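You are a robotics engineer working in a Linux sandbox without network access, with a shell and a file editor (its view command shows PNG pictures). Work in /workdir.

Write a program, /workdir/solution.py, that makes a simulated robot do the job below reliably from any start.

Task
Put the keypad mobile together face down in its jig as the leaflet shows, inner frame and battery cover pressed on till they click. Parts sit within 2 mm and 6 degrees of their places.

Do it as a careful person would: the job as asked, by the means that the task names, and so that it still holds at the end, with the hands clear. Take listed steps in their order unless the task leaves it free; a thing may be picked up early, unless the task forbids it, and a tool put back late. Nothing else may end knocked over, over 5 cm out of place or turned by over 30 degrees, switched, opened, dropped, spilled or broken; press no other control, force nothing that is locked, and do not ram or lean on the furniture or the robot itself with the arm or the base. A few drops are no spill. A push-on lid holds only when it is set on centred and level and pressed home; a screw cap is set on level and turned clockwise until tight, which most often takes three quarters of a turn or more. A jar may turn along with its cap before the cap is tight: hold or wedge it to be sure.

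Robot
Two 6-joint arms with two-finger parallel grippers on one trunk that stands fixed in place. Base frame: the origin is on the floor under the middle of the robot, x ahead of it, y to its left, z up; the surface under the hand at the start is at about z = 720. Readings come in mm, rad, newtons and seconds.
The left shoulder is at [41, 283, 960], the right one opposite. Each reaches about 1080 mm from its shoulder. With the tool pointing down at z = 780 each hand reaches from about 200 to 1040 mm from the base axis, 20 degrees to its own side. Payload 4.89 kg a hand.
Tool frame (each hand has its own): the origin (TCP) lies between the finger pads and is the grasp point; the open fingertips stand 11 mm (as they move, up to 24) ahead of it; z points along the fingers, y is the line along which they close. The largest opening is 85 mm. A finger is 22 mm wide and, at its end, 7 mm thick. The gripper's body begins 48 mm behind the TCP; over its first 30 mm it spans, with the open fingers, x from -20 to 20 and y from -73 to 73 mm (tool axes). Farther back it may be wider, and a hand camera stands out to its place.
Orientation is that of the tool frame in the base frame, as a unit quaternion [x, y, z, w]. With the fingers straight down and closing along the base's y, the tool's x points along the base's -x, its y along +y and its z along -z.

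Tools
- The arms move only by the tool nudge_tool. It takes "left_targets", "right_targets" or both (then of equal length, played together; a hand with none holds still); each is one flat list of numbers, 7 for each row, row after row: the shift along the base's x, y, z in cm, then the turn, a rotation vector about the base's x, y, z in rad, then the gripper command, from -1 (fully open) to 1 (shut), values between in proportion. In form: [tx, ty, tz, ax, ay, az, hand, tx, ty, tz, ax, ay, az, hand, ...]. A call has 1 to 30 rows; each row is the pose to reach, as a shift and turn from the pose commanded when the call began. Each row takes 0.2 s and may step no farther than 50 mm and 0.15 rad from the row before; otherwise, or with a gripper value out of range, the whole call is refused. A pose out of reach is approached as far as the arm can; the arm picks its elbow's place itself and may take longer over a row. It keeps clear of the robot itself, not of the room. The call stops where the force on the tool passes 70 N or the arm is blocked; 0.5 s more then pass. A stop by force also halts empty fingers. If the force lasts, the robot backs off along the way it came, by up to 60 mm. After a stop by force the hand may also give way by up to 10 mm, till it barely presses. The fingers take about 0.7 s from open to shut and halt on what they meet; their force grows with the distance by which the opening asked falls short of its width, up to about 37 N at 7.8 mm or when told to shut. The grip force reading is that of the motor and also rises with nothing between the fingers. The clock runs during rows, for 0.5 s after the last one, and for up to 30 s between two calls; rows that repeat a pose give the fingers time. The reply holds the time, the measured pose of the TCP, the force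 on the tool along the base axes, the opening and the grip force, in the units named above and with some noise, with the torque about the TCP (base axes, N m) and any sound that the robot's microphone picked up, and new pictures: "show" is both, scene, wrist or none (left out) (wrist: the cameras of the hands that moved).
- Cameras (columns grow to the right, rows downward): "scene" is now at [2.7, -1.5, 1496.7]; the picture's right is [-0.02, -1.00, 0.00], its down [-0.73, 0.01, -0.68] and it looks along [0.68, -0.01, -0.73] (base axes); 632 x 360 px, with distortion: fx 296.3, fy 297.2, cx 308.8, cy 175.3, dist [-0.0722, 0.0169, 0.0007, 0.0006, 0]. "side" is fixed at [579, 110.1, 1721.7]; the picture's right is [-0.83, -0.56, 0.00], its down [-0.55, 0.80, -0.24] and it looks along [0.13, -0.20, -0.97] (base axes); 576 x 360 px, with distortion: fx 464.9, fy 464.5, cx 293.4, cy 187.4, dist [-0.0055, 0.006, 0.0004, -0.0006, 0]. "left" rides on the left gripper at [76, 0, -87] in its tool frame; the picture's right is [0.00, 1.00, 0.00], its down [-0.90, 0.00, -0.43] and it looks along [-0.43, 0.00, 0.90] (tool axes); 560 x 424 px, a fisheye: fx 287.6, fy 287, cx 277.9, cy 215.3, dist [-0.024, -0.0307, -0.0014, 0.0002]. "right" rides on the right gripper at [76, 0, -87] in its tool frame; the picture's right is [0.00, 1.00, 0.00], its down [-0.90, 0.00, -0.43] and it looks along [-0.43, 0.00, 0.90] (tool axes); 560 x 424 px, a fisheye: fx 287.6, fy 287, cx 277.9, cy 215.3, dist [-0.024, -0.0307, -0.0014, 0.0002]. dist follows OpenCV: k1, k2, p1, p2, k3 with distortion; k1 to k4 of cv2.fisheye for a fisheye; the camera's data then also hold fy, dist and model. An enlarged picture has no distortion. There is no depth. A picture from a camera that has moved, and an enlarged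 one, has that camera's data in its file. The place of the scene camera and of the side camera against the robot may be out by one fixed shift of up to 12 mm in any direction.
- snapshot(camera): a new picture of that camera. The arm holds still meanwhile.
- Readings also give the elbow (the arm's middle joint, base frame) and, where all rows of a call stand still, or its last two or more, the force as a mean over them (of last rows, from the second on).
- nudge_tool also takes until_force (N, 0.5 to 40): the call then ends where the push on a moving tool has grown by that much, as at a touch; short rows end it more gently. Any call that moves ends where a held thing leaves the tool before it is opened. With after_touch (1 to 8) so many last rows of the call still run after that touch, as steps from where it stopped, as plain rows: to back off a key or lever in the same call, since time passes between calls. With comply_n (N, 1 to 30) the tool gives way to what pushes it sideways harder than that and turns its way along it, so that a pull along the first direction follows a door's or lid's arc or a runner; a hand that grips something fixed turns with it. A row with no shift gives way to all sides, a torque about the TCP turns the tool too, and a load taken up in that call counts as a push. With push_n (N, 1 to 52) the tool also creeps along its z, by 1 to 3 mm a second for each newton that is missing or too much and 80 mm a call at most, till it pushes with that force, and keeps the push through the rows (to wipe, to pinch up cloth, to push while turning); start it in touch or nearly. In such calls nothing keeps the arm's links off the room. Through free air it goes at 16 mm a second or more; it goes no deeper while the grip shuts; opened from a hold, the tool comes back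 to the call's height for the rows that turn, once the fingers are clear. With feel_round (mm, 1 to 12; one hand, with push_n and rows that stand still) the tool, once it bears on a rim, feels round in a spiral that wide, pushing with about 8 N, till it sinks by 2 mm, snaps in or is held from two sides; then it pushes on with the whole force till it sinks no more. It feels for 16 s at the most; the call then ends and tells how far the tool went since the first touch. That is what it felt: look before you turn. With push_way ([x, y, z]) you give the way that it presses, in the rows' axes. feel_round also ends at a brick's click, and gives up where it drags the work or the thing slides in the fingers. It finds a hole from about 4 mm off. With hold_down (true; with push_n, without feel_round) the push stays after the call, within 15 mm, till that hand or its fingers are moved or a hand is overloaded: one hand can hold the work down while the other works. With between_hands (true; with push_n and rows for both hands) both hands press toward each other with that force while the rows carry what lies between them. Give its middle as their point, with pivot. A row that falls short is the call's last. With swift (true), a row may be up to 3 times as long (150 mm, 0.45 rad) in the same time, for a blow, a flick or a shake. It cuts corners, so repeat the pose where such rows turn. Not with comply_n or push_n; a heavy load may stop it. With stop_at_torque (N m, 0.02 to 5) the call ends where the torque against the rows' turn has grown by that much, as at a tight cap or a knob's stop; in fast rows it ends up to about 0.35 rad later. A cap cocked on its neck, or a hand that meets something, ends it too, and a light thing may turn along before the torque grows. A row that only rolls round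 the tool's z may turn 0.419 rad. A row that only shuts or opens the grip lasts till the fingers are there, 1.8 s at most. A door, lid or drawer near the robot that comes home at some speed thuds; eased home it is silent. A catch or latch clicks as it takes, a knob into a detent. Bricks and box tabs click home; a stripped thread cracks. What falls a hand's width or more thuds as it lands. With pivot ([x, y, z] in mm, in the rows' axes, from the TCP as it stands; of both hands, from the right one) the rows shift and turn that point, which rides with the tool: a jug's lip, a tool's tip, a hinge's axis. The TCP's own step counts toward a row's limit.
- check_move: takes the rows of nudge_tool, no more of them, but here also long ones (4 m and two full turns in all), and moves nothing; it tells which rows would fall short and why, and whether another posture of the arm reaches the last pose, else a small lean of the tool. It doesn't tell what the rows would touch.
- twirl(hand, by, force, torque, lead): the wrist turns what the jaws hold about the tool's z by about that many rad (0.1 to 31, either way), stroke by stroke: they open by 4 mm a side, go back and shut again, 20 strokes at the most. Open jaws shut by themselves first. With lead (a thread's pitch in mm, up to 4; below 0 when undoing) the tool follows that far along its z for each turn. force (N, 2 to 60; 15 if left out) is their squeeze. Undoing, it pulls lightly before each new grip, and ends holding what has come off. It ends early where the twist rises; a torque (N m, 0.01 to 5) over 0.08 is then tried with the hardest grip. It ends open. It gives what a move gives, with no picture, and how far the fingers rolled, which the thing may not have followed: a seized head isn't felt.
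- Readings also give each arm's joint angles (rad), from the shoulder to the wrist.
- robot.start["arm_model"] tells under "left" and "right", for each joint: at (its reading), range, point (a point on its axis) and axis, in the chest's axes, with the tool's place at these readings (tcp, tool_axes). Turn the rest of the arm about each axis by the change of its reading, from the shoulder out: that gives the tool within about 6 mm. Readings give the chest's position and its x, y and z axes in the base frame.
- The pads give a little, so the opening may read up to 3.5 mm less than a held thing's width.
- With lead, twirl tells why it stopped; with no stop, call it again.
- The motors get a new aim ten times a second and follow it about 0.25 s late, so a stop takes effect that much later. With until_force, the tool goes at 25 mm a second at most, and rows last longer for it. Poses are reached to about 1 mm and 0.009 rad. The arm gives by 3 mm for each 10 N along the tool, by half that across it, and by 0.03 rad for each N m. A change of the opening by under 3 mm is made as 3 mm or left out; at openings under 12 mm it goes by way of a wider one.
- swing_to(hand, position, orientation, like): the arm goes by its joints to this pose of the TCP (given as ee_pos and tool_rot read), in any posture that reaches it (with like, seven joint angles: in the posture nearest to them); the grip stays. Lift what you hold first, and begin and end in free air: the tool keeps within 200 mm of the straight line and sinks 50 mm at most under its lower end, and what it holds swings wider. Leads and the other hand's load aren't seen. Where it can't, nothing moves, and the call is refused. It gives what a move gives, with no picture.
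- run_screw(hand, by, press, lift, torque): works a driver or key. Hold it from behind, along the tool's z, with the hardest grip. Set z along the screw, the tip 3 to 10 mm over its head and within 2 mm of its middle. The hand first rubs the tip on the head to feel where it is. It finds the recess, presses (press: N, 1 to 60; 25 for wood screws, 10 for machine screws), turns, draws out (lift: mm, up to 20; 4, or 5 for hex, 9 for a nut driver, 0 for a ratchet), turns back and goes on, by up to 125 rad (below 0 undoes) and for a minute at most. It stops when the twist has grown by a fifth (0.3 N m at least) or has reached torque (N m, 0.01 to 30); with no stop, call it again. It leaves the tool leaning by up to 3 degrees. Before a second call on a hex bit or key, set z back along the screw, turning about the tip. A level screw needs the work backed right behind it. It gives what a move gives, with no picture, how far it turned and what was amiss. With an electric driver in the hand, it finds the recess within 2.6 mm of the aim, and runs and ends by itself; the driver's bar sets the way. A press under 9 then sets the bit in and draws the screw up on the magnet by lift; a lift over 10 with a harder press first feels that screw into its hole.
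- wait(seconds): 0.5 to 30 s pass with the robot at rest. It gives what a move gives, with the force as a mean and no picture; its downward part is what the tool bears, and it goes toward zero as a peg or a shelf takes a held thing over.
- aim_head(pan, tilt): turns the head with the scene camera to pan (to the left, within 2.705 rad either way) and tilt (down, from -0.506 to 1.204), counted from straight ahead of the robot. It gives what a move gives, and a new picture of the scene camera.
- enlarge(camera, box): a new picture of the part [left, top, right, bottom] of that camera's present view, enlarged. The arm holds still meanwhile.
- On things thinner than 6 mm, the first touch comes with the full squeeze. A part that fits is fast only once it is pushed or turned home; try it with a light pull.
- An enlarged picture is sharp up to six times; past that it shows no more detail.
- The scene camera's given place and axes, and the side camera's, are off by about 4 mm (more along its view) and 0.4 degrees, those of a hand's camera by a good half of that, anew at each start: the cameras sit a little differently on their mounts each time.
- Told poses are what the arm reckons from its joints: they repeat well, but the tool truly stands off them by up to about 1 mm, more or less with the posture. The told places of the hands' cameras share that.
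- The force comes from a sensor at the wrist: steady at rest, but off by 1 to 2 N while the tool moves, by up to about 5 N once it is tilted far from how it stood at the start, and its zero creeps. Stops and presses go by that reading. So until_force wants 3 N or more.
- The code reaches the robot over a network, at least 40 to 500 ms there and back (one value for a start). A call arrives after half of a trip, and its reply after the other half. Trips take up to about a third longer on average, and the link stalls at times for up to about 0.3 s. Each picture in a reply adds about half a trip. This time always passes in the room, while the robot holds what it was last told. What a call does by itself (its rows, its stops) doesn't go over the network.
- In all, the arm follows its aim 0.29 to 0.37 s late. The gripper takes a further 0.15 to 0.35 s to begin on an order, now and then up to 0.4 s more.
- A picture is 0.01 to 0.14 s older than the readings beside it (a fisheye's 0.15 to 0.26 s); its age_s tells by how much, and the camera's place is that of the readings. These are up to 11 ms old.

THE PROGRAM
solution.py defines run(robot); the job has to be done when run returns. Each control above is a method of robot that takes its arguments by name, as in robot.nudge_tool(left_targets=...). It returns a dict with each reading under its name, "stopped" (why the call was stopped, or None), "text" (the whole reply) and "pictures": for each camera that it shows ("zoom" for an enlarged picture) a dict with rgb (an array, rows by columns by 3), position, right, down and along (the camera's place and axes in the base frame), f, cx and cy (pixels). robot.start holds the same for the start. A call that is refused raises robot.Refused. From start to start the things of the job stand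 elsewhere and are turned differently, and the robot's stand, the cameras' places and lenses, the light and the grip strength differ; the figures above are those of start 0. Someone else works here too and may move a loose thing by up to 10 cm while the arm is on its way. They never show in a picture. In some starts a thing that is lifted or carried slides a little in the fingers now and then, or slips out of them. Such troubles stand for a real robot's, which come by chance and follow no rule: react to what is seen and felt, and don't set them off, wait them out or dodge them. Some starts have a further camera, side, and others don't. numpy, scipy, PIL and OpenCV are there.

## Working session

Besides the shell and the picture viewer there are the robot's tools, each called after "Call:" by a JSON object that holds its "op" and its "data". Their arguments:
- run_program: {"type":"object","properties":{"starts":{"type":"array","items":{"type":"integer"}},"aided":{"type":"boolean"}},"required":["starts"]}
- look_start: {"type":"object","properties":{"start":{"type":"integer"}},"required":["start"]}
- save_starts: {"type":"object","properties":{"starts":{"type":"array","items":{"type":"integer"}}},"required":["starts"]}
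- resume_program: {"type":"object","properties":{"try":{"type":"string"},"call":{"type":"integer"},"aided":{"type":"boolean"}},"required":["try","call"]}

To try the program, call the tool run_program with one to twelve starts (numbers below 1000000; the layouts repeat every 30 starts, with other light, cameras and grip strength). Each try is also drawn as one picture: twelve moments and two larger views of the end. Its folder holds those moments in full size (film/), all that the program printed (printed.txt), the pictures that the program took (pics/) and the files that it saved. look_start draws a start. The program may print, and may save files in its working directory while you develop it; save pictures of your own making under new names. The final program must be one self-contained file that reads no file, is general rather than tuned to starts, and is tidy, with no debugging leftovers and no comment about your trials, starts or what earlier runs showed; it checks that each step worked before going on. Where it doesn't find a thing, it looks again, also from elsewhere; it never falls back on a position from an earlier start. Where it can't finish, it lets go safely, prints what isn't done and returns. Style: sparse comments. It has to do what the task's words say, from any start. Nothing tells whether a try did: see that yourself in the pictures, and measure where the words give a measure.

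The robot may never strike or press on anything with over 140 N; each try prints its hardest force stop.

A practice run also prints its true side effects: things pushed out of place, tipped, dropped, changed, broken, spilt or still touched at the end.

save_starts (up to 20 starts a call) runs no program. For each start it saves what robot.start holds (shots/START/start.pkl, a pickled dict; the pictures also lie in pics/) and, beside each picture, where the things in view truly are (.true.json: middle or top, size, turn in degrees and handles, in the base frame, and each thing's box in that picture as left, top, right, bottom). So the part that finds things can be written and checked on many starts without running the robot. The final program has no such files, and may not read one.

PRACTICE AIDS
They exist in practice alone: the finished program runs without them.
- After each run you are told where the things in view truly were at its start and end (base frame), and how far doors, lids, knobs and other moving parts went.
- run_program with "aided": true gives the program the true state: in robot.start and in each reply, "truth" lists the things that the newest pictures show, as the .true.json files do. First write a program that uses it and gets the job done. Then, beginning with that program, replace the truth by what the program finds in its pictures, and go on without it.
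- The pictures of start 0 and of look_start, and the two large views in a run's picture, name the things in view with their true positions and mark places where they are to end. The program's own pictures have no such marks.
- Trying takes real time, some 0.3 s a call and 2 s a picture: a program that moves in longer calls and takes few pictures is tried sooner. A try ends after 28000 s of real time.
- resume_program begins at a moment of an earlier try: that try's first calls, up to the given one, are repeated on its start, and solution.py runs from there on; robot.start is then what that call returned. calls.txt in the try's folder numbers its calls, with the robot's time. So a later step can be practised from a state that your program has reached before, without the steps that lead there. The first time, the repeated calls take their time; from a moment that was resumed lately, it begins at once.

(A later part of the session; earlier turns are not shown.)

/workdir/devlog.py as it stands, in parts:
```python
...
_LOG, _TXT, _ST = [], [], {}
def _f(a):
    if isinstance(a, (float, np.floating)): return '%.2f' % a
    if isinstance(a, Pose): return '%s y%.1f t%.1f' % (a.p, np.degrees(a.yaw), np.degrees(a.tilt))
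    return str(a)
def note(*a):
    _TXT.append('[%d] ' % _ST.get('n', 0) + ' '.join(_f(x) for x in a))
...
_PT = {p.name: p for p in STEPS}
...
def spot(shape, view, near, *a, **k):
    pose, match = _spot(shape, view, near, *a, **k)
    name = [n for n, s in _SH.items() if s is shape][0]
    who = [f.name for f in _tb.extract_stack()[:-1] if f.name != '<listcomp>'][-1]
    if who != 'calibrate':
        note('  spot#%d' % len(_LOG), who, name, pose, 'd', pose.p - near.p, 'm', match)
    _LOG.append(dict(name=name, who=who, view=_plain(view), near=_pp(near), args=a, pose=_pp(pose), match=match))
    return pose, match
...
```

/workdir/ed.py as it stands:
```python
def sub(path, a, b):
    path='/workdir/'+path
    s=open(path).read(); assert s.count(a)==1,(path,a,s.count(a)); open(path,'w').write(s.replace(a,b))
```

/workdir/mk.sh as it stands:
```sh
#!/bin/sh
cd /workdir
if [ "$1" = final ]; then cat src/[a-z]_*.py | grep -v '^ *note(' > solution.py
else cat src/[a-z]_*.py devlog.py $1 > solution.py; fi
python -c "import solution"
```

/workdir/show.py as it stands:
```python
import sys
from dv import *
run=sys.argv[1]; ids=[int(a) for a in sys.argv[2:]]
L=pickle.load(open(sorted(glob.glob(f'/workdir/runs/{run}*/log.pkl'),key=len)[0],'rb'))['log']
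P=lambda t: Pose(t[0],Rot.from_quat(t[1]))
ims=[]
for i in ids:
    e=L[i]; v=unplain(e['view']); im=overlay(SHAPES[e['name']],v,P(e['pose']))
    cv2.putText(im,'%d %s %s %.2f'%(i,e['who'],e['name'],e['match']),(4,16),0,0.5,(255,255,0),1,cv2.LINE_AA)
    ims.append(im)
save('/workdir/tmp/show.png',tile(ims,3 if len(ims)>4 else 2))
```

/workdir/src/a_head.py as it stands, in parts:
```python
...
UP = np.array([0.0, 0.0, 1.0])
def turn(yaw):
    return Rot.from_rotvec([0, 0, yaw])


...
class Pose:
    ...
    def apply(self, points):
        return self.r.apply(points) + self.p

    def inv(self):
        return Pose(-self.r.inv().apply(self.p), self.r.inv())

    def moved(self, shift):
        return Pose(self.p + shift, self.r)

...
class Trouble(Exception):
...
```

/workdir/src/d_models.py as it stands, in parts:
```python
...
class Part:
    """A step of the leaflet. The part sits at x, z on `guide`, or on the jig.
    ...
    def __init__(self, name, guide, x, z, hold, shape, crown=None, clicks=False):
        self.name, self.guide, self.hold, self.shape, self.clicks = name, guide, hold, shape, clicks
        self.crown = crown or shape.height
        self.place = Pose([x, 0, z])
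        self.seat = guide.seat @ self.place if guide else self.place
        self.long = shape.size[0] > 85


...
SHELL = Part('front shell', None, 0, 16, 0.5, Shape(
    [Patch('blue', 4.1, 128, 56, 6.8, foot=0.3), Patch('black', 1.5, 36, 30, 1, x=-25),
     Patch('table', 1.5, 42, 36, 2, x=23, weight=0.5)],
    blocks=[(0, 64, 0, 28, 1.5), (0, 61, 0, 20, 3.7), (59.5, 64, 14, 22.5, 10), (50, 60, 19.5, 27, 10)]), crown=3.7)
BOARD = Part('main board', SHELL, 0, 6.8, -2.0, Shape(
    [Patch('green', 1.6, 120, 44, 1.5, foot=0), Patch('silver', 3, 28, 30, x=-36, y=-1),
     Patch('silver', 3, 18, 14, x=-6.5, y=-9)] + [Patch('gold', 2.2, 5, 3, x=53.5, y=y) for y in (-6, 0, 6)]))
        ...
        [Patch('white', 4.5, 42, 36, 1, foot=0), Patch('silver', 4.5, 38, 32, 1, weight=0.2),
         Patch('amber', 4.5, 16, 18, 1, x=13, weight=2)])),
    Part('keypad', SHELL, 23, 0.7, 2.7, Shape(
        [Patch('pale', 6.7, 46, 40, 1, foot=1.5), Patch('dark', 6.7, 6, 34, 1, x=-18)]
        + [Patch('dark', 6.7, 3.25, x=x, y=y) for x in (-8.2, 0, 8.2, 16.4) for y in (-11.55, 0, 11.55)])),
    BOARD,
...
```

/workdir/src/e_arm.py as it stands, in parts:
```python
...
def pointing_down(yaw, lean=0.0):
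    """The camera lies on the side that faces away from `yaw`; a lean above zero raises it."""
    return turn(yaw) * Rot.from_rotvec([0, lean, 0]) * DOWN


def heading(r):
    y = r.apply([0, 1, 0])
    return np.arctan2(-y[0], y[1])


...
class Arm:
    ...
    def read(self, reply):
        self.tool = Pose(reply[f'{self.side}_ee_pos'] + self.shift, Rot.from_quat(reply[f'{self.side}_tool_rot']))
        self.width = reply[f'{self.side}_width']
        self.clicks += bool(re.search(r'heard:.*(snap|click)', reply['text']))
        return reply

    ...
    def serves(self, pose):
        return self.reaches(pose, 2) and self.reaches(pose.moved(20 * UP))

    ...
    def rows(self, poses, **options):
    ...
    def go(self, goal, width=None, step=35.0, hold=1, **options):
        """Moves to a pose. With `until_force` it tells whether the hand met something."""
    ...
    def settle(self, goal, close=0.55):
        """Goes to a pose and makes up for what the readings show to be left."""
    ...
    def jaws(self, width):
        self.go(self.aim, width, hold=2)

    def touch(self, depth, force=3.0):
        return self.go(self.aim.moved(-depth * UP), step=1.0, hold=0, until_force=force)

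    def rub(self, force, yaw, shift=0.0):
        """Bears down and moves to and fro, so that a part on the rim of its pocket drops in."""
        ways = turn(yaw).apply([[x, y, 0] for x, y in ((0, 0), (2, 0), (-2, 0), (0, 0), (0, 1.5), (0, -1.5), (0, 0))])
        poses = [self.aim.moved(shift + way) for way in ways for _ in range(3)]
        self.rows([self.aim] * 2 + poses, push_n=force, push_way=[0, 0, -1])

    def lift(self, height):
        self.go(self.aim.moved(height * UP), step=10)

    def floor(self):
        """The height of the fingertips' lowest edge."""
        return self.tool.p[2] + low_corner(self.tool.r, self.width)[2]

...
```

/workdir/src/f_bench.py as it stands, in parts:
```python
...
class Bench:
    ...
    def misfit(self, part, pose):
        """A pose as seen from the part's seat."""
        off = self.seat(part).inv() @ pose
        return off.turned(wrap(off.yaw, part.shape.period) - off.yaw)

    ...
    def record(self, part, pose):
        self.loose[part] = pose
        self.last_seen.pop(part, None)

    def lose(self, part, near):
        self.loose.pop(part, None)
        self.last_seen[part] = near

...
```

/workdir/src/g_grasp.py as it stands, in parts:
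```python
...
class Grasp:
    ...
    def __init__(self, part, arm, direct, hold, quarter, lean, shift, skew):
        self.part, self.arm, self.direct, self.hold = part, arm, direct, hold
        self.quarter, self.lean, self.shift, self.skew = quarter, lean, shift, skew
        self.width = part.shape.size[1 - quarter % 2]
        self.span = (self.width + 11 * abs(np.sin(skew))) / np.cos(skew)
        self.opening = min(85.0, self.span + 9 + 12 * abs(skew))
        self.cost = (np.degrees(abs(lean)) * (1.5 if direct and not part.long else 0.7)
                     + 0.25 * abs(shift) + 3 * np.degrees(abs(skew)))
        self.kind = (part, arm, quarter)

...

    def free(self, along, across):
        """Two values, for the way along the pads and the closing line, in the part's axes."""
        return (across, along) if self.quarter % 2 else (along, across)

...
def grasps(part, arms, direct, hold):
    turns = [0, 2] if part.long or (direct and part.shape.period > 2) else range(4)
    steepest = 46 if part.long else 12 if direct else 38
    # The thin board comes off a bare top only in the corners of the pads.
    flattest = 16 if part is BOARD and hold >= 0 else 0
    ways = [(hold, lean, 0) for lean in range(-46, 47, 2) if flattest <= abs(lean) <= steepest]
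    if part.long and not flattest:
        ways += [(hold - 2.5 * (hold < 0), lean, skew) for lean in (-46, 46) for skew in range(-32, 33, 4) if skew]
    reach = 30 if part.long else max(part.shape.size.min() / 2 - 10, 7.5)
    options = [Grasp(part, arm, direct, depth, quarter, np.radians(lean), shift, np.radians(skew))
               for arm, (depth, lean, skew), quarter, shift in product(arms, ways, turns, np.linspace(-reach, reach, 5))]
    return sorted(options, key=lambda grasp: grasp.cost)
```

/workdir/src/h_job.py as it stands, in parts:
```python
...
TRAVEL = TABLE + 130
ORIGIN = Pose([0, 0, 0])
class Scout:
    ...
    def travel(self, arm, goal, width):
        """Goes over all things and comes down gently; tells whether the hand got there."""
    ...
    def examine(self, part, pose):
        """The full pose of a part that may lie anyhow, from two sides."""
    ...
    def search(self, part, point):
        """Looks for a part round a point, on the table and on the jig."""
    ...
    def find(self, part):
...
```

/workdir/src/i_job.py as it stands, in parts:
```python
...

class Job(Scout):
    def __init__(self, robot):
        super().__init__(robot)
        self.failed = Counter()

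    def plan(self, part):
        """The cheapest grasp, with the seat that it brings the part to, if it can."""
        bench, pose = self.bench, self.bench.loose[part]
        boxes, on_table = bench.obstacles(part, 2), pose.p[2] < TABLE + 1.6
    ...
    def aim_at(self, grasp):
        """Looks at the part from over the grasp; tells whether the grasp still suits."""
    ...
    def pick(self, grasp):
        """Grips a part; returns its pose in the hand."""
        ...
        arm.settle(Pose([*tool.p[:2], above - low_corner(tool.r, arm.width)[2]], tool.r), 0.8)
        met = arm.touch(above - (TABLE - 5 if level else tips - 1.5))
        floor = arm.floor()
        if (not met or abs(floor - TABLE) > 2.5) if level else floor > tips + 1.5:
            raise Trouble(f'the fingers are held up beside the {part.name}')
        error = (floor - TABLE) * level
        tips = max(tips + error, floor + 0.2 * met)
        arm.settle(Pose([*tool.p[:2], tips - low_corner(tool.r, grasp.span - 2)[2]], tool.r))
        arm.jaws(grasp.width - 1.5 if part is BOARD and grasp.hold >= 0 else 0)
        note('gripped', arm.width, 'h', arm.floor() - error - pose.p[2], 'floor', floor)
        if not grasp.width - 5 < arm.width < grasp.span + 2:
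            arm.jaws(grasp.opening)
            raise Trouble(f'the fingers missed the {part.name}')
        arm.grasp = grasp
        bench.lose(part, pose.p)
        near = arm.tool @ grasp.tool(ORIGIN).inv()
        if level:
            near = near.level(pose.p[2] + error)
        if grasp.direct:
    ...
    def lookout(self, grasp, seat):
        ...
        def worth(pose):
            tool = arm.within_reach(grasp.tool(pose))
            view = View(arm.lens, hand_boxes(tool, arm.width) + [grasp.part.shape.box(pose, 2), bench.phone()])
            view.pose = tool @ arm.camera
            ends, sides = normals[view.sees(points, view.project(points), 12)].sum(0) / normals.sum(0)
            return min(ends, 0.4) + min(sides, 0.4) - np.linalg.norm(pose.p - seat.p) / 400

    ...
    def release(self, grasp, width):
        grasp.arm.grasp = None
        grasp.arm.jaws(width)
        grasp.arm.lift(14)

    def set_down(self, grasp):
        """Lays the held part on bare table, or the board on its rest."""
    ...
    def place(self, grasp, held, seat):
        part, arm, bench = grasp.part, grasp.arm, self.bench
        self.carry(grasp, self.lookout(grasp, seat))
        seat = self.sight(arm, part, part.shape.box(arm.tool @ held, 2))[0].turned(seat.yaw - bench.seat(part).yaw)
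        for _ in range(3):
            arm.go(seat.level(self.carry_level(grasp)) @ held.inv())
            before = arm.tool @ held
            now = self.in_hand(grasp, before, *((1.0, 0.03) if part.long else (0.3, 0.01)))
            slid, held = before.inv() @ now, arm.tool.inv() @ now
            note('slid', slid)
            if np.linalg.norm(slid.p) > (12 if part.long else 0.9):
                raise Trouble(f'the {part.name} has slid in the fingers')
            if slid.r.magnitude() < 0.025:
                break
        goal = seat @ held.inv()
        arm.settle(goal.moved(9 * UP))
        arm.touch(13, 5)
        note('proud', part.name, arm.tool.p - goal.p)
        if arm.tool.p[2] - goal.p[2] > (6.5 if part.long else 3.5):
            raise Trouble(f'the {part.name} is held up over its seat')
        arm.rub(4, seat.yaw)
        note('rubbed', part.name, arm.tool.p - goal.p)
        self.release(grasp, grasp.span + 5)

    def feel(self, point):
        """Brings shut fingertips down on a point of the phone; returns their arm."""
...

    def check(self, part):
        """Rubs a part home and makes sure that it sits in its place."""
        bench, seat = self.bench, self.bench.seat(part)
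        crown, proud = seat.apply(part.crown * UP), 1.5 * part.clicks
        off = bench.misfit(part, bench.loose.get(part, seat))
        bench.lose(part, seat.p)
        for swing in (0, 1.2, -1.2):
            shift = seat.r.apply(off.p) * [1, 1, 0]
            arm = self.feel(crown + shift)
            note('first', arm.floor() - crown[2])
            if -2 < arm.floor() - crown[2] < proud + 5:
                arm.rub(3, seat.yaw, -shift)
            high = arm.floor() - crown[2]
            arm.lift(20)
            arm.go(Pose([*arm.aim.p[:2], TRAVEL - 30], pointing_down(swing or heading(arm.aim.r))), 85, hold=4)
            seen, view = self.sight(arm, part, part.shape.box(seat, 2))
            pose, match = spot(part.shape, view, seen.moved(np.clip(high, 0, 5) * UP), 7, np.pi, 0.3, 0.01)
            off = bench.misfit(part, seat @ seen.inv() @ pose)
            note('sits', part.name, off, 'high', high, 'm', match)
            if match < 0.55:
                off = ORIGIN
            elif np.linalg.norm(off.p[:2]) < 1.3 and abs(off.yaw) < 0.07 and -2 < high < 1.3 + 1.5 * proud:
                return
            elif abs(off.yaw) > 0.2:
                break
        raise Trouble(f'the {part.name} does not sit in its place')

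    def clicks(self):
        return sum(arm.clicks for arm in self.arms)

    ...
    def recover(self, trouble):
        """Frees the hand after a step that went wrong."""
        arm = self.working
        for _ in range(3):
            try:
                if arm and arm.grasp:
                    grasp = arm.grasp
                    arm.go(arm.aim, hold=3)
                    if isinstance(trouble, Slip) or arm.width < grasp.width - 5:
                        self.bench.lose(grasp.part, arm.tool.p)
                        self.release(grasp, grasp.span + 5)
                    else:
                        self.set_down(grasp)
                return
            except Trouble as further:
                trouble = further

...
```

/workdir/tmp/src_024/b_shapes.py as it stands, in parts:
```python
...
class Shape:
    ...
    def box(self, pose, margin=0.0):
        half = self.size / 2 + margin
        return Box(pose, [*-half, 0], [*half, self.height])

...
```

```bash
cd /workdir && cat > stats.py <<'EOF'
import sys,glob,re,collections
D=collections.defaultdict(lambda: collections.defaultdict(list))
for run in sys.argv[1:]:
  for d in sorted(glob.glob(f'/workdir/runs/{run}_start*')):
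    for l in open(d+'/notes.txt'):
        m=re.search(r'(proud|rubbed|sits) ([a-z ]+) \[\s*(-?[\d.]+)\s+(-?[\d.]+)\s+(-?[\d.]+)\s*\](?:.*high (-?[\d.]+))?',l)
        if m: D[m[2]][m[1]].append(float(m[6] or m[5]))
for p,v in D.items():
    for k in ('proud','rubbed','sits'): print(p[:14].ljust(14),k.ljust(6),' '.join('%.1f'%x for x in (sorted(v[k]) if len(v[k])>16 else v[k])))
EOF
python stats.py 032
```

```text
front shell    proud  1.1 0.7 0.4 0.8 0.9 0.7 0.7 1.0 1.5 0.5
front shell    rubbed 0.8 0.6 0.3 1.2 0.6 0.7 0.7 0.9 0.7 0.3
front shell    sits   0.2 0.0 0.2 0.6 0.2 0.5 0.3 0.2 0.2 0.3
earpiece       proud  0.6 0.7 1.1 1.5 1.1 1.1 1.6 1.0 1.0 1.1
earpiece       rubbed 0.5 0.6 1.1 1.2 1.0 1.0 1.3 0.8 0.9 0.8
earpiece       sits   0.2 0.2 -0.1 0.5 0.1 0.4 0.1 0.5 0.4 0.2
charging socke proud  1.7 0.7 1.1 1.9 0.7 0.7 1.0 1.6 1.3 1.5
charging socke rubbed 1.4 0.7 1.1 1.9 0.6 0.6 0.9 1.4 1.1 1.3
charging socke sits   0.2 0.2 0.2 0.4 0.1 0.2 0.0 0.1 0.1 0.1
display        proud  2.0 1.5 1.7 1.9 1.3 1.5 0.7 2.0 2.0 1.8
display        rubbed 1.8 1.5 1.7 1.8 1.1 1.2 0.5 1.5 0.8 1.6
display        sits   0.9 0.7 0.8 0.9 0.7 0.6 0.6 1.0 0.8 0.8
keypad         proud  0.9 0.8 0.2 1.1 0.6 0.6 0.5 0.9 0.3 0.8 0.2
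keypad         rubbed 0.8 0.7 -0.0 1.0 0.4 0.4 0.3 0.9 0.2 0.5 0.1
keypad         sits   -0.7 1.0 0.7 0.7 -1.0 -0.4 -0.8 -0.9 -0.9 0.7 0.5 0.7 -0.8 -0.6 -0.8
main board     proud  2.3 2.8 1.4 3.7 0.7 2.6 1.1 0.4
main board     rubbed 2.1 2.5 1.3 3.1 0.6 2.0 1.0 0.3
main board     sits   1.8 1.5 -0.2 0.6 0.0 0.2 -0.0 -0.3 -0.0 -0.0
inner frame    proud  1.6 3.5 2.0 4.7 3.3 4.3 1.8 4.9
inner frame    rubbed 1.5 1.9 1.8 1.5 2.6 1.1 1.6 1.3
inner frame    sits   0.9 1.5 1.3 1.1 1.1 1.0 0.8 1.1 1.3
camera         proud  0.9 1.3 1.2 1.0 0.8 1.1 0.8 1.1
camera         rubbed 0.7 1.2 1.0 0.9 0.5 0.3 0.7 0.6
camera         sits   -0.2 -0.1 -0.4 -0.3 -0.4 -0.3 -0.6 -0.3 -0.3
vibration moto proud  1.4 1.2 1.4 0.0 1.4 0.8 1.9 0.8
vibration moto rubbed 0.3 1.2 0.4 -0.1 0.7 0.7 1.1 0.7
vibration moto sits   -0.1 0.1 -0.1 0.4 -0.2 -0.2 -0.0 -0.1
torch lamp     proud  -0.0 0.7 -0.2 1.1 0.9 1.8 0.6 1.1 0.2
torch lamp     rubbed 0.1 0.7 -0.5 0.1 0.0 1.5 0.4 0.3 -0.0
torch lamp     sits   -0.3 0.0 -0.2 -0.1 -0.1 1.5 1.8 1.8 -0.1 -0.2 -0.1
ringer         proud  0.8 0.9 0.6 1.0 0.1 0.3 0.3 0.4
ringer         rubbed 0.4 0.7 0.6 0.8 0.0 0.3 0.1 0.3
ringer         sits   -0.1 0.1 -0.1 -0.1 -0.2 -0.1 -0.2 -0.2
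battery        proud  0.9 1.1 0.2 0.7 0.5 0.5 1.2 1.2
battery        rubbed 0.7 0.9 0.1 0.4 0.3 0.3 1.1 0.7
battery        sits   -0.1 0.2 -0.3 0.1 -0.0 -0.1 0.4 -0.1
battery cover  proud  2.2 2.0 2.0 2.2 1.7 2.0 1.6 1.9
battery cover  rubbed 1.9 1.9 1.8 2.0 1.6 1.9 1.5 1.5
battery cover  sits   1.2 1.7 1.3 1.1 1.2 1.1 1.4 1.2
```

```bash
cd /workdir && python - <<'EOF'
from ed import sub
sub('src/e_arm.py','''    def rub(self, force, yaw, shift=0.0):
        """Bears down and moves to and fro, so that a part on the rim of its pocket drops in."""
        ways = turn(yaw).apply([[x, y, 0] for x, y in ((0, 0), (2, 0), (-2, 0), (0, 0), (0, 1.5), (0, -1.5), (0, 0))])
        poses = [self.aim.moved(shift + way) for way in ways for _ in range(3)]
        self.rows([self.aim] * 2 + poses, push_n=force, push_way=[0, 0, -1])
''','''    def slide(self, force, ways):
        """Bears down while it moves by each of these shifts in turn."""
        self.rows([self.aim] * 2 + [self.aim.moved(way) for way in ways], push_n=force, push_way=[0, 0, -1])

    def rub(self, force, yaw, size=2.0, shift=0.0):
        """Moves to and fro, so that a part on the rim of its pocket drops in."""
        ways = [(0, 0), (size, 0), (-size, 0), (0, 0), (0, size - 0.5), (0, 0.5 - size), (0, 0)]
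        self.slide(force, [shift + turn(yaw).apply([x, y, 0]) for x, y in ways for _ in range(3)])
''')
sub('src/i_job.py','arm.rub(3, seat.yaw, -shift)','arm.rub(3, seat.yaw, shift=-shift)')
sub('src/i_job.py','''        arm.rub(4, seat.yaw)
''','''        for size in RUBS[part.long:]:
            arm.rub(4, seat.yaw, size)
''')
sub('src/i_job.py','class Job(Scout):','RUBS = [3.2, 2]\n\n\nclass Job(Scout):')
sub('src/d_models.py',"BOARD = Part('main board', SHELL, 0, 6.8, -2.0,","BOARD = Part('main board', SHELL, 0, 6.8, -3.0,")
sub('src/g_grasp.py',"ways += [(hold - 2.5 * (hold < 0), lean","ways += [(hold - 1.5 * (hold < 0), lean")
sub('src/g_grasp.py','''        self.cost = (np.degrees''','''        # Jaws that stop just short of the thin board's width can't flip it if they ride over its edge.
        self.closed = self.width - 2.5 if part is BOARD else 0
        self.cost = (np.degrees''')
sub('src/g_grasp.py','''    def free(self, along, across):''','''    def holds(self):
        return max(self.width - 5, self.closed + 1.2) < self.arm.width < self.span + 2

    def free(self, along, across):''')
sub('src/i_job.py',"arm.jaws(grasp.width - 1.5 if part is BOARD and grasp.hold >= 0 else 0)","arm.jaws(grasp.closed)")
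sub('src/i_job.py',"if not grasp.width - 5 < arm.width < grasp.span + 2:","if not grasp.holds():")
sub('src/i_job.py',"if isinstance(trouble, Slip) or arm.width < grasp.width - 5:","if isinstance(trouble, Slip) or not grasp.holds():")
sub('src/i_job.py',"np.linalg.norm(pose.p - seat.p) / 400","np.linalg.norm(pose.p - seat.p) / 1000")
EOF
cat > tmp/e3.py <<'EOF'
RESUME=('032_start7',172)
PART='keypad'
def experiment(job):
    bench=job.bench
    part=_PT[PART]; seat0=bench.seat(part)
    sight=job.sight
    for off in [(-1.8,0),(1.8,0),(0,1.6),(-1.4,-1.4),(1.4,1.4)]:
      for rubs in ([2],[3.2,2]):
        RUBS[:]=rubs
        job.sight=lambda *a: (lambda r: (r[0].moved(r[0].r.apply([*off,0])),r[1]))(sight(*a))
        for _ in range(8):
            grasp=None
            try:
                job.find(part)
                grasp,seat=job.plan(part)
                if not job.aim_at(grasp): continue
                held=job.pick(grasp)
                if not seat: job.set_down(grasp); continue
                job.place(grasp,held,seat)
                break
            except Trouble as t:
                print('   trouble',t); note('TROUBLE',t); job.failed[grasp and grasp.kind]+=1; job.recover(t)
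        pose=job.examine(part,seat0)
        print(off,rubs,pose and _f(bench.misfit(part,pose)))
        if pose: bench.record(part,pose)
EOF
./mk.sh tmp/e3.py
```

```text
(no output)
```

Call:
{"op": "resume_program", "data": {"try": "032_start7", "call": 172}}

```text
start 7: the program ran to its end; ended at 459 s after 40 calls; force stops 0; side effects: kp keys is still touched; picture: runs/036_start7/film.png
truly, at the start (base frame, mm): blue front shell middle [768.0, 8.0, 725.0], turned -8.0 degrees; red earpiece middle [924.0, 132.0, 722.0], turned -38.0 degrees; silver charging socket middle [769.0, -133.0, 722.0], turned 173.0 degrees; white display middle [830.0, 234.0, 722.0], turned 139.0 degrees; grey keypad middle [987.0, 182.0, 723.0], turned 101.0 degrees; green main board middle [996.0, -15.0, 730.0], turned -92.0 degrees; yellow torch lamp middle [815.0, -153.0, 723.0], turned 169.0 degrees; black phone camera middle [962.0, -111.0, 723.0], turned -18.0 degrees; gold vibration motor middle [955.0, -275.0, 723.0], turned -108.0 degrees; orange ringer middle [872.0, -226.0, 723.0], turned 98.0 degrees; keypad mobile battery middle [947.0, -201.0, 723.0], turned 146.0 degrees; grey inner frame middle [672.0, -170.0, 725.0], turned 39.0 degrees; blue battery cover middle [734.0, 180.0, 724.0], turned -88.0 degrees; brown mailer right front ear middle [687.0, 440.0, 721.0], turned to -0.0 degrees (shut 90.0, open 0.0); brown mailer right inner wall middle [772.0, 367.0, 721.0], turned to 0.0 degrees (shut 90.0, open 0.0); brown mailer right wall top middle [772.0, 399.0, 721.0], turned to 0.0 degrees (shut 90.0, open 0.0)
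truly, at the end (base frame, mm): blue front shell middle [890.0, -30.0, 741.0], turned -90.0 degrees; red earpiece middle [890.0, 24.0, 740.0], turned -90.0 degrees; silver charging socket middle [890.0, -85.0, 740.0], turned 90.0 degrees; white display middle [890.0, -5.0, 740.0], turned -90.0 degrees; grey keypad middle [890.0, -50.0, 742.0], turned -90.0 degrees; green main board middle [996.0, -15.0, 730.0], turned -92.0 degrees; yellow torch lamp middle [815.0, -153.0, 723.0], turned 169.0 degrees; black phone camera middle [962.0, -111.0, 723.0], turned -18.0 degrees; gold vibration motor middle [955.0, -275.0, 723.0], turned -108.0 degrees; orange ringer middle [872.0, -226.0, 723.0], turned 98.0 degrees; keypad mobile battery middle [947.0, -201.0, 723.0], turned 146.0 degrees; grey inner frame middle [672.0, -170.0, 725.0], turned 39.0 degrees; blue battery cover middle [734.0, 180.0, 724.0], turned -88.0 degrees; keypad mobile leaflet middle [1167.0, -52.0, 853.0], turned -88.0 degrees; return label middle [923.0, 305.0, 795.0], turned -90.0 degrees; label feeder middle [966.0, 305.0, 757.0], turned -90.0 degrees
truly, parts that move: brown mailer right front ear turns from 90 (shut) to 0 (open) degrees: -0 at the start, -0 to -0 on the way, -0 at the end; brown mailer right inner wall turns from 90 (shut) to 0 (open) degrees: 0 at the start, 0 to 0 on the way, 0 at the end; brown mailer right wall top turns from 90 (shut) to 0 (open) degrees: 0 at the start, 0 to 0 on the way, 0 at the end; brown mailer front wall turns from 90 (shut) to 0 (open) degrees: 0 at the start, 0 to 0 on the way, 0 at the end; brown mailer left front ear turns from 90 (shut) to 0 (open) degrees: -0 at the start, -0 to -0 on the way, -0 at the end; brown mailer right lid wing turns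 from 90 (shut) to 0 (open) degrees: 0 at the start, 0 to 0 on the way, 0 at the end
Traceback (most recent call last):
  File "solution.py", line 1487, in run
    (_resumed if RESUME else _run)(_Robot(robot))
    ~~~~~~~~~~~~~~~~~~~~~~~~~~~~~~^^^^^^^^^^^^^^^
  File "solution.py", line 1477, in _resumed
    if 'experiment' in globals(): return experiment(job)
                                         ~~~~~~~~~~^^^^^
  File "solution.py", line 1512, in experiment
    job.place(grasp,held,seat)
    ~~~~~~~~~^^^^^^^^^^^^^^^^^
  File "solution.py", line 1258, in place
    for size in RUBS[part.long:]:
                ~~~~^^^^^^^^^^^^
TypeError: slice indices must be integers or None or have an __index__ method

real 60s cpu 7s
```

```bash
cd /workdir && python - <<'EOF'
from ed import sub
sub('src/d_models.py',"self.long = shape.size[0] > 85","self.long = bool(shape.size[0] > 85)")
EOF
./mk.sh tmp/e3.py
```

```text
(no output)
```

Call:
{"op": "resume_program", "data": {"try": "032_start7", "call": 172}}

```text
start 7: the program ran to its end; ended at 1618 s after 573 calls; force stops 0; side effects: none; picture: runs/037_start7/film.png
truly, at the start (base frame, mm): blue front shell middle [768.0, 8.0, 725.0], turned -8.0 degrees; red earpiece middle [924.0, 132.0, 722.0], turned -38.0 degrees; silver charging socket middle [769.0, -133.0, 722.0], turned 173.0 degrees; white display middle [830.0, 234.0, 722.0], turned 139.0 degrees; grey keypad middle [987.0, 182.0, 723.0], turned 101.0 degrees; green main board middle [996.0, -15.0, 730.0], turned -92.0 degrees; yellow torch lamp middle [815.0, -153.0, 723.0], turned 169.0 degrees; black phone camera middle [962.0, -111.0, 723.0], turned -18.0 degrees; gold vibration motor middle [955.0, -275.0, 723.0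], turned -108.0 degrees; orange ringer middle [872.0, -226.0, 723.0], turned 98.0 degrees; keypad mobile battery middle [947.0, -201.0, 723.0], turned 146.0 degrees; grey inner frame middle [672.0, -170.0, 725.0], turned 39.0 degrees; blue battery cover middle [734.0, 180.0, 724.0], turned -88.0 degrees; brown mailer right front ear middle [687.0, 440.0, 721.0], turned to -0.0 degrees (shut 90.0, open 0.0); brown mailer right inner wall middle [772.0, 367.0, 721.0], turned to 0.0 degrees (shut 90.0, open 0.0); brown mailer right wall top middle [772.0, 399.0, 721.0], turned to 0.0 degrees (shut 90.0, open 0.0)
truly, at the end (base frame, mm): blue front shell middle [890.0, -31.0, 741.0], turned -90.0 degrees; red earpiece middle [891.0, 23.0, 740.0], turned -90.0 degrees; silver charging socket middle [890.0, -85.0, 740.0], turned 90.0 degrees; white display middle [891.0, -6.0, 740.0], turned -90.0 degrees; grey keypad middle [891.0, -54.0, 740.0], turned -90.0 degrees; green main board middle [996.0, -15.0, 730.0], turned -92.0 degrees; yellow torch lamp middle [815.0, -153.0, 723.0], turned 169.0 degrees; black phone camera middle [962.0, -111.0, 723.0], turned -18.0 degrees; gold vibration motor middle [955.0, -275.0, 723.0], turned -108.0 degrees; orange ringer middle [872.0, -226.0, 723.0], turned 98.0 degrees; keypad mobile battery middle [947.0, -201.0, 723.0], turned 146.0 degrees; grey inner frame middle [672.0, -170.0, 725.0], turned 39.0 degrees; blue battery cover middle [734.0, 180.0, 724.0], turned -88.0 degrees; keypad mobile leaflet middle [1167.0, -52.0, 853.0], turned -88.0 degrees; return label middle [923.0, 305.0, 795.0], turned -90.0 degrees; label feeder middle [966.0, 305.0, 757.0], turned -90.0 degrees
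truly, parts that move: brown mailer right front ear turns from 90 (shut) to 0 (open) degrees: -0 at the start, -0 to -0 on the way, -0 at the end; brown mailer right inner wall turns from 90 (shut) to 0 (open) degrees: 0 at the start, 0 to 0 on the way, 0 at the end; brown mailer right wall top turns from 90 (shut) to 0 (open) degrees: 0 at the start, 0 to 0 on the way, 0 at the end; brown mailer right lid wing turns from 90 (shut) to 0 (open) degrees: 0 at the start, 0 to 0 on the way, 0 at the end; brown mailer front wall turns from 90 (shut) to 0 (open) degrees: 0 at the start, 0 to 0 on the way, 0 at the end; brown mailer left front ear turns from 90 (shut) to 0 (open) degrees: -0 at the start, -0 to -0 on the way, -0 at the end
(-1.8, 0) [2] [-3.09  0.14  0.82] y0.0 t2.5
(-1.8, 0) [3.2, 2] [-3.31  0.18  0.93] y0.2 t2.5
(1.8, 0) [2] [1.21 0.21 0.87] y0.6 t3.0
   trouble the fingers missed the keypad
   trouble the fingers missed the keypad
   trouble the fingers missed the keypad
   trouble the keypad is not where it was
(1.8, 0) [3.2, 2] [ 0.94 -0.41  0.44] y0.1 t2.8
(0, 1.6) [2] [ 0.    0.54 -0.21] y0.5 t0.3
(0, 1.6) [3.2, 2] [-0.35  0.66 -0.83] y0.1 t0.6
(-1.4, -1.4) [2] [-2.69 -0.79  0.49] y0.9 t2.2
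(-1.4, -1.4) [3.2, 2] [-2.08 -1.59  1.7 ] y0.4 t0.3
(1.4, 1.4) [2] [-0.19  0.25 -0.76] y0.2 t0.4
(1.4, 1.4) [3.2, 2] [ 0.73  0.85 -0.19] y0.2 t0.2
real 1159s cpu 224s
```

```bash
cd /workdir && grep -E "proud|rubbed|gripped|TROUBLE" runs/037_start7/notes.txt | cut -c1-80 | awk '{printf "%s | ", $0; if ($2=="rubbed") print ""}' | cut -c1-420; python - <<'EOF'
import glob,re,numpy as np
rows=[]
for d in glob.glob('/workdir/runs/032_start*'):
    for l in open(d+'/notes.txt'):
        m=re.search(r'(proud|rubbed) ([a-z ]+) \[(.*)\]',l)
        if m:
            v=np.array(m[3].split(),float)
            if m[1]=='proud': a=v
            else: rows.append([*a,*v])
r=np.array(rows); print(len(r),r.mean(0).round(2),r.std(0).round(2),(r[:,3:]-r[:,:3]).std(0).round(2))
EOF
sed -n '/== keypad/,/== main/p' runs/032_start10/notes.txt | grep -E "proud|rubbed|sits|grip|guide|slid"
```

```text
[180] gripped 44.00 h 0.43 floor 719.85 | [198] gripped 38.40 h 2.84 floor 719.94 | [210] proud keypad [0.31 0.58 1.15] | [211] rubbed keypad [0.21 0.28 0.95] | 
[232] gripped 38.40 h 2.61 floor 740.24 | [247] gripped 38.40 h 2.51 floor 720.06 | [258] proud keypad [0.51 0.37 1.34] | [260] rubbed keypad [0.21 0.57 1.14] | 
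[280] gripped 38.40 h 2.70 floor 740.11 | [300] gripped 38.40 h 2.31 floor 719.84 | [314] proud keypad [ 0.45 -0.45  1.39] | [315] rubbed keypad [-0.35 -0.25  1.39] | 
[334] gripped 15.10 h 8.84 floor 740.46 | [335] TROUBLE the fingers missed the keypad | [345] gripped 0.00 h 5.11 floor 740.39 | [346] TROUBLE the fingers missed the keypad | [357] gripped 0.00 h 5.05 floor 740.33 | [358] TROUBLE the fingers missed the keypad | [363] TROUBLE the keypad is not where it was | [385] gripped 38.40 h 4.96 floor 740.51 | [401] gripped 38.40 h 2.68 floor 720.05 | [415] proud keypad [ 0.09 -
[438] gripped 38.40 h 3.65 floor 740.37 | [456] gripped 38.40 h 2.40 floor 720.00 | [469] proud keypad [-0.16 -0.19  1.14] | [470] rubbed keypad [-0.66 -0.49  0.74] | 
[495] gripped 38.40 h 4.69 floor 740.49 | [514] gripped 38.40 h 3.03 floor 719.87 | [524] proud keypad [-0.09  0.09  0.81] | [526] rubbed keypad [-0.09 -0.01  0.01] | 
[546] gripped 38.40 h 5.26 floor 740.81 | [562] gripped 38.40 h 2.71 floor 719.93 | [573] proud keypad [ 0.26 -0.16  0.54] | [574] rubbed keypad [-0.14  0.54  0.74] | 
[594] gripped 38.40 h 3.78 floor 740.73 | [613] gripped 38.40 h 2.71 floor 719.76 | [625] proud keypad [ 0.53 -0.01  0.96] | [627] rubbed keypad [-0.27 -0.01  0.66] | 
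[647] gripped 43.50 h 4.41 floor 742.47 | [672] gripped 38.40 h 2.51 floor 719.94 | [682] proud keypad [-0.06  0.36  0.31] | [683] rubbed keypad [-0.26  0.66  0.21] | 
[703] gripped 38.40 h 5.00 floor 740.55 | [721] gripped 38.40 h 2.81 floor 719.84 | [733] proud keypad [0.59 0.11 0.68] | [735] rubbed keypad [-0.01  0.01  0.18] | 
116 [0.08 0.03 1.25 0.   0.06 0.93] [0.36 0.36 0.89 0.39 0.41 0.63] [0.37 0.33 0.57]
[181] gripped 38.40 h 2.50 floor 719.87
[188]   guide [-0.3  -0.26  0.14] y0.0 t0.0 0.85
[190] slid [ 0.06  0.2  -0.14] y0.0 t0.1
[192] proud keypad [0.61 0.74 0.85]
[193] rubbed keypad [0.01 0.84 0.65]
[202]   guide [0.33 0.41 0.2 ] y-0.0 t0.0 0.91
[202] sits keypad [-2.23 -0.28  0.88] y0.1 t0.3 high 1.00 m 0.88
[210]   guide [0.07 0.23 0.18] y0.1 t0.0 0.63
[210] sits keypad [-2.49  0.22  0.79] y-0.0 t0.9 high 0.70 m 0.88
[220]   guide [0.03 0.4  0.12] y0.0 t0.0 0.76
[220] sits keypad [-1.    0.02  0.6 ] y-0.0 t0.0 high 0.67 m 0.84
```

```bash
cd /workdir && grep -E "aim_at|in_hand" runs/037_start7/notes.txt | head -24 | cut -c1-120; cat dv.py; python show.py 032_start7 34 36
```

```text
[176]   spot#0 aim_at keypad [986.44 181.61 720.34] y100.5 t0.0 d [1.05 0.07 0.34] m 0.99
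[192]   spot#1 aim_at keypad [780.31 -30.98 720.24] y90.2 t0.0 d [ 0.44 -0.7   0.24] m 1.00
[199]   spot#2 in_hand keypad [780.91 -30.41 719.94] y91.0 t0.2 d [-0.05  0.47  0.  ] m 0.78
[207]   spot#4 in_hand keypad [889.78 -49.21 752.66] y-89.5 t0.3 d [-0.01 -0.06 -0.08] m 0.83
[225]   spot#9 aim_at keypad [890.01 -49.97 737.91] y-90.0 t2.6 d [0.02 0.22 0.39] m 0.98
[241]   spot#10 aim_at keypad [779.74 -29.8  720.13] y-89.8 t0.1 d [-0.14  0.48  0.13] m 0.99
[248]   spot#11 in_hand keypad [779.35 -29.92 720.06] y-89.5 t0.1 d [ 0.02 -0.4  -0.  ] m 0.85
[255]   spot#13 in_hand keypad [890.18 -49.49 752.22] y-89.8 t0.4 d [ 0.   -0.14 -0.14] m 0.84
[274]   spot#18 aim_at keypad [889.95 -50.05 738.04] y-89.9 t2.5 d [-0.07 -0.08  0.41] m 0.92
[292]   spot#19 aim_at keypad [780.17 -29.14 720.22] y-89.7 t0.0 d [0.3  1.14 0.22] m 0.98
[301]   spot#20 in_hand keypad [780.1  -29.44 719.84] y-89.6 t0.2 d [-0.04  0.01  0.  ] m 0.82
[308]   spot#22 in_hand keypad [890.13 -53.34 752.43] y-89.6 t0.3 d [ 0.   -0.09 -0.11] m 0.85
[329]   spot#27 aim_at keypad [890.09 -54.4  737.78] y-89.5 t2.9 d [0.04 0.09 0.22] m 1.00
[340]   spot#28 aim_at keypad [890.5  -53.86 737.62] y-89.8 t2.9 d [0.41 0.55 0.05] m 0.71
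[351]   spot#29 aim_at keypad [889.22 -53.3  737.4 ] y-89.6 t3.0 d [-1.29  0.56 -0.14] m 0.69
[363]   spot#30 aim_at keypad [889.06 -62.15 737.92] y90.0 t3.0 d [-0.16 -8.85  0.42] m 0.67
[380]   spot#38 aim_at keypad [888.98 -52.62 736.43] y-90.1 t0.2 d [0.01 0.34 0.19] m 0.96
[397]   spot#39 aim_at keypad [779.39 -30.96 720.19] y-89.5 t0.0 d [-0.49 -0.68  0.19] m 0.98
[402]   spot#40 in_hand keypad [778.87 -31.53 720.05] y-89.6 t0.3 d [ 0.01 -0.92  0.  ] m 0.79
[409]   spot#42 in_hand keypad [889.36 -53.69 752.62] y-89.4 t0.5 d [ 0.05 -0.11 -0.13] m 0.85
[433]   spot#47 aim_at keypad [889.29 -53.87 737.21] y-90.1 t2.6 d [-0.14  0.35  0.07] m 0.96
[450]   spot#48 aim_at keypad [778.88 -31.21 720.16] y-89.9 t0.0 d [-0.99 -0.93  0.16] m 0.90
[457]   spot#49 in_hand keypad [778.48 -31.36 720.  ] y-90.0 t0.0 d [-0.06 -0.5  -0.  ] m 0.84
[464]   spot#51 in_hand keypad [890.39 -52.03 752.23] y-89.5 t0.6 d [ 0.02 -0.12 -0.06] m 0.85
import pickle, time, glob, sys, os
for _f in sorted(glob.glob('/workdir/src/[a-z]_*.py')): exec(compile(open(_f).read(),_f,'exec'))
from dev import tile, save, load, grid
def note(*a): pass
SHAPES={p.name:p.shape for p in STEPS}; SHAPES['jig']=JIG
PARTS={p.name:p for p in STEPS}
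def key(n): return [k for k in SHAPES if n.endswith(k)][-1] if n!='jig' else n
def overlay(shape,view,pose,span=0.3):
    im=view.rgb.copy()
    idx,at,ac,w=find_edges(shape,view,pose,span)
    u=view.project(pose.apply(shape.points[idx])) if len(idx) else []
    for p,a,ww in zip(u,at,w):
        ok=ww>0 and np.linalg.norm(p-a)/view.detail(pose.p)<0.2
        cv2.circle(im,(int(p[0]*8),int(p[1]*8)),12,(0,255,0) if ok else (255,0,255),-1,cv2.LINE_AA,3)
    return im
def per_patch(shape,view,pose,span=0.6):
    """median outward miss (mm) for each patch and side"""
    idx,at,ac,w=find_edges(shape,view,pose,span)
    P=pose.apply(shape.points[idx]); u=view.project(P)
    k=((view.project(P+0.1*pose.r.apply(shape.normals[idx]))-u)*ac).sum(1)*10
    m=((at-u)*ac).sum(1)/k
    out={}
    for p in np.unique(shape.patch[idx]):
        row=[]
        for n in ((-1,0),(1,0),(0,-1),(0,1)):
            s=(shape.patch[idx]==p)&(shape.normals[idx,:2]@n>0.85)&(w>0.3)&~shape.foot[idx]
            row.append(np.median(m[s]) if s.sum() else np.nan)
        out[p]=np.array(row)
    return out
def unplain(d):
    v=View.__new__(View); v.__dict__.update(d)
    if v.rgb.ndim<3: v.rgb=cv2.imdecode(v.rgb,1)
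    P=lambda t: Pose(t[0],Rot.from_quat(t[1]))
    v.told=P(d['told']); v.pose=P(d['pose']); v.covers=[Box(P(a),b,c) for a,b,c in d['covers']]
    return v
```

View /workdir/tmp/show.png

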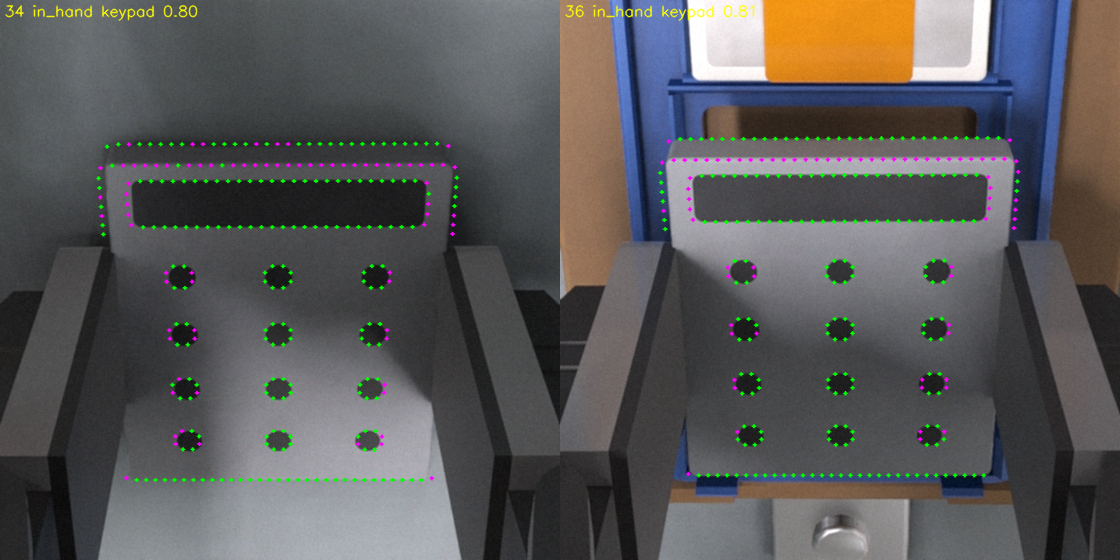

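```bash
cd /workdir && python - <<'EOF'
from ed import sub
sub('src/i_job.py','RUBS = [3.2, 2]\n\n\nclass Job(Scout):','class Job(Scout):')
sub('src/i_job.py','''        for size in RUBS[part.long:]:
            arm.rub(4, seat.yaw, size)
''','''        arm.rub(4, seat.yaw)
''')
sub('src/e_arm.py','''    def rub(self, force, yaw, size=2.0, shift=0.0):
        """Moves to and fro, so that a part on the rim of its pocket drops in."""
        ways = [(0, 0), (size, 0), (-size, 0), (0, 0), (0, size - 0.5), (0, 0.5 - size), (0, 0)]
''','''    def rub(self, force, yaw, shift=0.0):
        """Moves to and fro, so that a part on the rim of its pocket drops in."""
        ways = [(0, 0), (2, 0), (-2, 0), (0, 0), (0, 1.5), (0, -1.5), (0, 0)]
''')
sub('src/d_models.py',"x=13, weight=2)])),","x=13, weight=2)]), crown=5.2),")
sub('src/d_models.py',"for y in (-11.55, 0, 11.55)])),","for y in (-11.55, 0, 11.55)]), crown=5.9),")
s=open('src/i_job.py').read()
a=s.index('    def check(self, part):'); b=s.index('    def clicks(self):')
s=s[:a]+'''    def centre(self, part, seat):
        """Shuts the jaws loosely on a part that hangs on the rim of its pocket, along it and across."""
        for way in (1, 0):
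            options = [grasp for grasp in grasps(part, self.arms, False, 2.5) if grasp.quarter % 2 == way]
            grasp = min(options, key=lambda grasp: (
                grasp.cost + 10 * (grasp.arm is not self.working) + 1000 * (not grasp.arm.serves(grasp.tool(seat)))
                + (grasp.tool(seat).r * grasp.arm.aim.r.inv()).magnitude()))
            arm, tool = grasp.arm, grasp.tool(seat)
            if self.travel(arm, tool.moved(20 * UP), grasp.opening):
                arm.settle(tool.moved(9 * UP))
                if arm.touch(9):
                    arm.lift(1)
                note('centre', arm.side, np.degrees(grasp.lean), arm.tool.p - tool.p)
                arm.jaws(grasp.width)
                self.release(grasp, grasp.opening)

    def check(self, part):
        """Works a part home and makes sure that it sits in its place."""
        bench, seat = self.bench, self.bench.seat(part)
        crown, proud = seat.apply(part.crown * UP), 1.5 * part.clicks
        seen, off = seat, bench.misfit(part, bench.loose.get(part, seat))
        bench.lose(part, seat.p)
        for swing in (0, 1.2, -1.2):
            shift = seat.r.apply(off.p) * [1, 1, 0]
            if shift.any() and not part.long:
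                self.centre(part, seen.moved(-0.6 * shift / np.linalg.norm(shift)))
                shift = np.zeros(3)
            arm = self.feel(crown + shift)
            note('first', arm.floor() - crown[2])
            if (part.long or part.shape.size.max() < 0) and -2 < arm.floor() - crown[2] < proud + 5:
                arm.rub(3, seat.yaw, -shift)
            high = arm.floor() - crown[2]
            arm.lift(20)
            arm.go(Pose([*arm.aim.p[:2], TRAVEL - 30], pointing_down(swing or heading(arm.aim.r))), 85, hold=4)
            seen, view = self.sight(arm, part, part.shape.box(seat, 2))
            pose, match = spot(part.shape, view, seen.moved(np.clip(high, 0, 5) * UP), 7, np.pi, 0.3, 0.01)
            off = bench.misfit(part, seat @ seen.inv() @ pose)
            note('sits', part.name, off, 'high', high, 'm', match)
            if match < 0.55:
                off = ORIGIN
            elif np.linalg.norm(off.p[:2]) < 1.3 and abs(off.yaw) < 0.07 and -2 < high < 1.05 + 1.5 * proud:
                return
            elif abs(off.yaw) > 0.2 or np.abs(off.p[:2]).max() > 4 and not part.long:
                break
        raise Trouble(f'the {part.name} does not sit in its place')

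'''+s[b:]
open('src/i_job.py','w').write(s)
EOF
grep -E "first|sits" runs/032_start*/notes.txt | awk '/first/{f=$NF} /sits/{h=$(NF-2); if (f-h>0.6) print f, $0}' | cut -c1-140
```

```text
1.29 runs/032_start10/notes.txt:[272] sits main board [ 0.46 -0.03  0.07] y-0.0 t0.1 high -0.22 m 0.94
```

```bash
cd /workdir && grep -hE "first|sits" runs/032_start*/notes.txt | awk '/first/{f=$NF} /sits/{h=$(NF-2); d=f-h; s+=d; q+=d*d; n++; if (d>mx) mx=d; if (d<mn) mn=d} END{print n, s/n, sqrt(q/n-(s/n)^2), mn, mx}'
python - <<'EOF'
from ed import sub
sub('src/i_job.py',"if (part.long or part.shape.size.max() < 0) and -2 <","if part.long and -2 <")
EOF
cat > tmp/e3.py <<'EOF'
RESUME=('032_start7',172)
PART='keypad'
OFFS=[(-1.8,0),(1.8,0),(-2.5,1.6),(-1.4,-1.6),(2.5,-1.8),(0,2.2)]
def experiment(job):
    bench=job.bench
    part=_PT[PART]; seat0=bench.seat(part)
    sight=job.sight
    for off in OFFS:
        job.sight=lambda *a: (lambda r: (r[0].moved(r[0].r.apply([*off,0])),r[1]))(sight(*a))
        for _ in range(8):
            grasp=None
            try:
                job.find(part)
                grasp,seat=job.plan(part)
                if not job.aim_at(grasp): continue
                held=job.pick(grasp)
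                if not seat: job.set_down(grasp); continue
                job.place(grasp,held,seat)
                break
            except Trouble as t:
                print('   trouble',t); note('TROUBLE',t); job.failed[grasp and grasp.kind]+=1; job.recover(t)
        job.sight=sight
        n=len(_TXT)
        try: job.check(part)
        except Trouble as t: print('   trouble',t)
        print(off,*[l.split(PART)[1] for l in _TXT[n:] if 'sits' in l],sep=' |')
        pose=job.examine(part,seat0)
        if pose: bench.record(part,pose)
EOF
./mk.sh tmp/e3.py
```

```text
126 0.0710317 0.176284 -0.38 1.51
```

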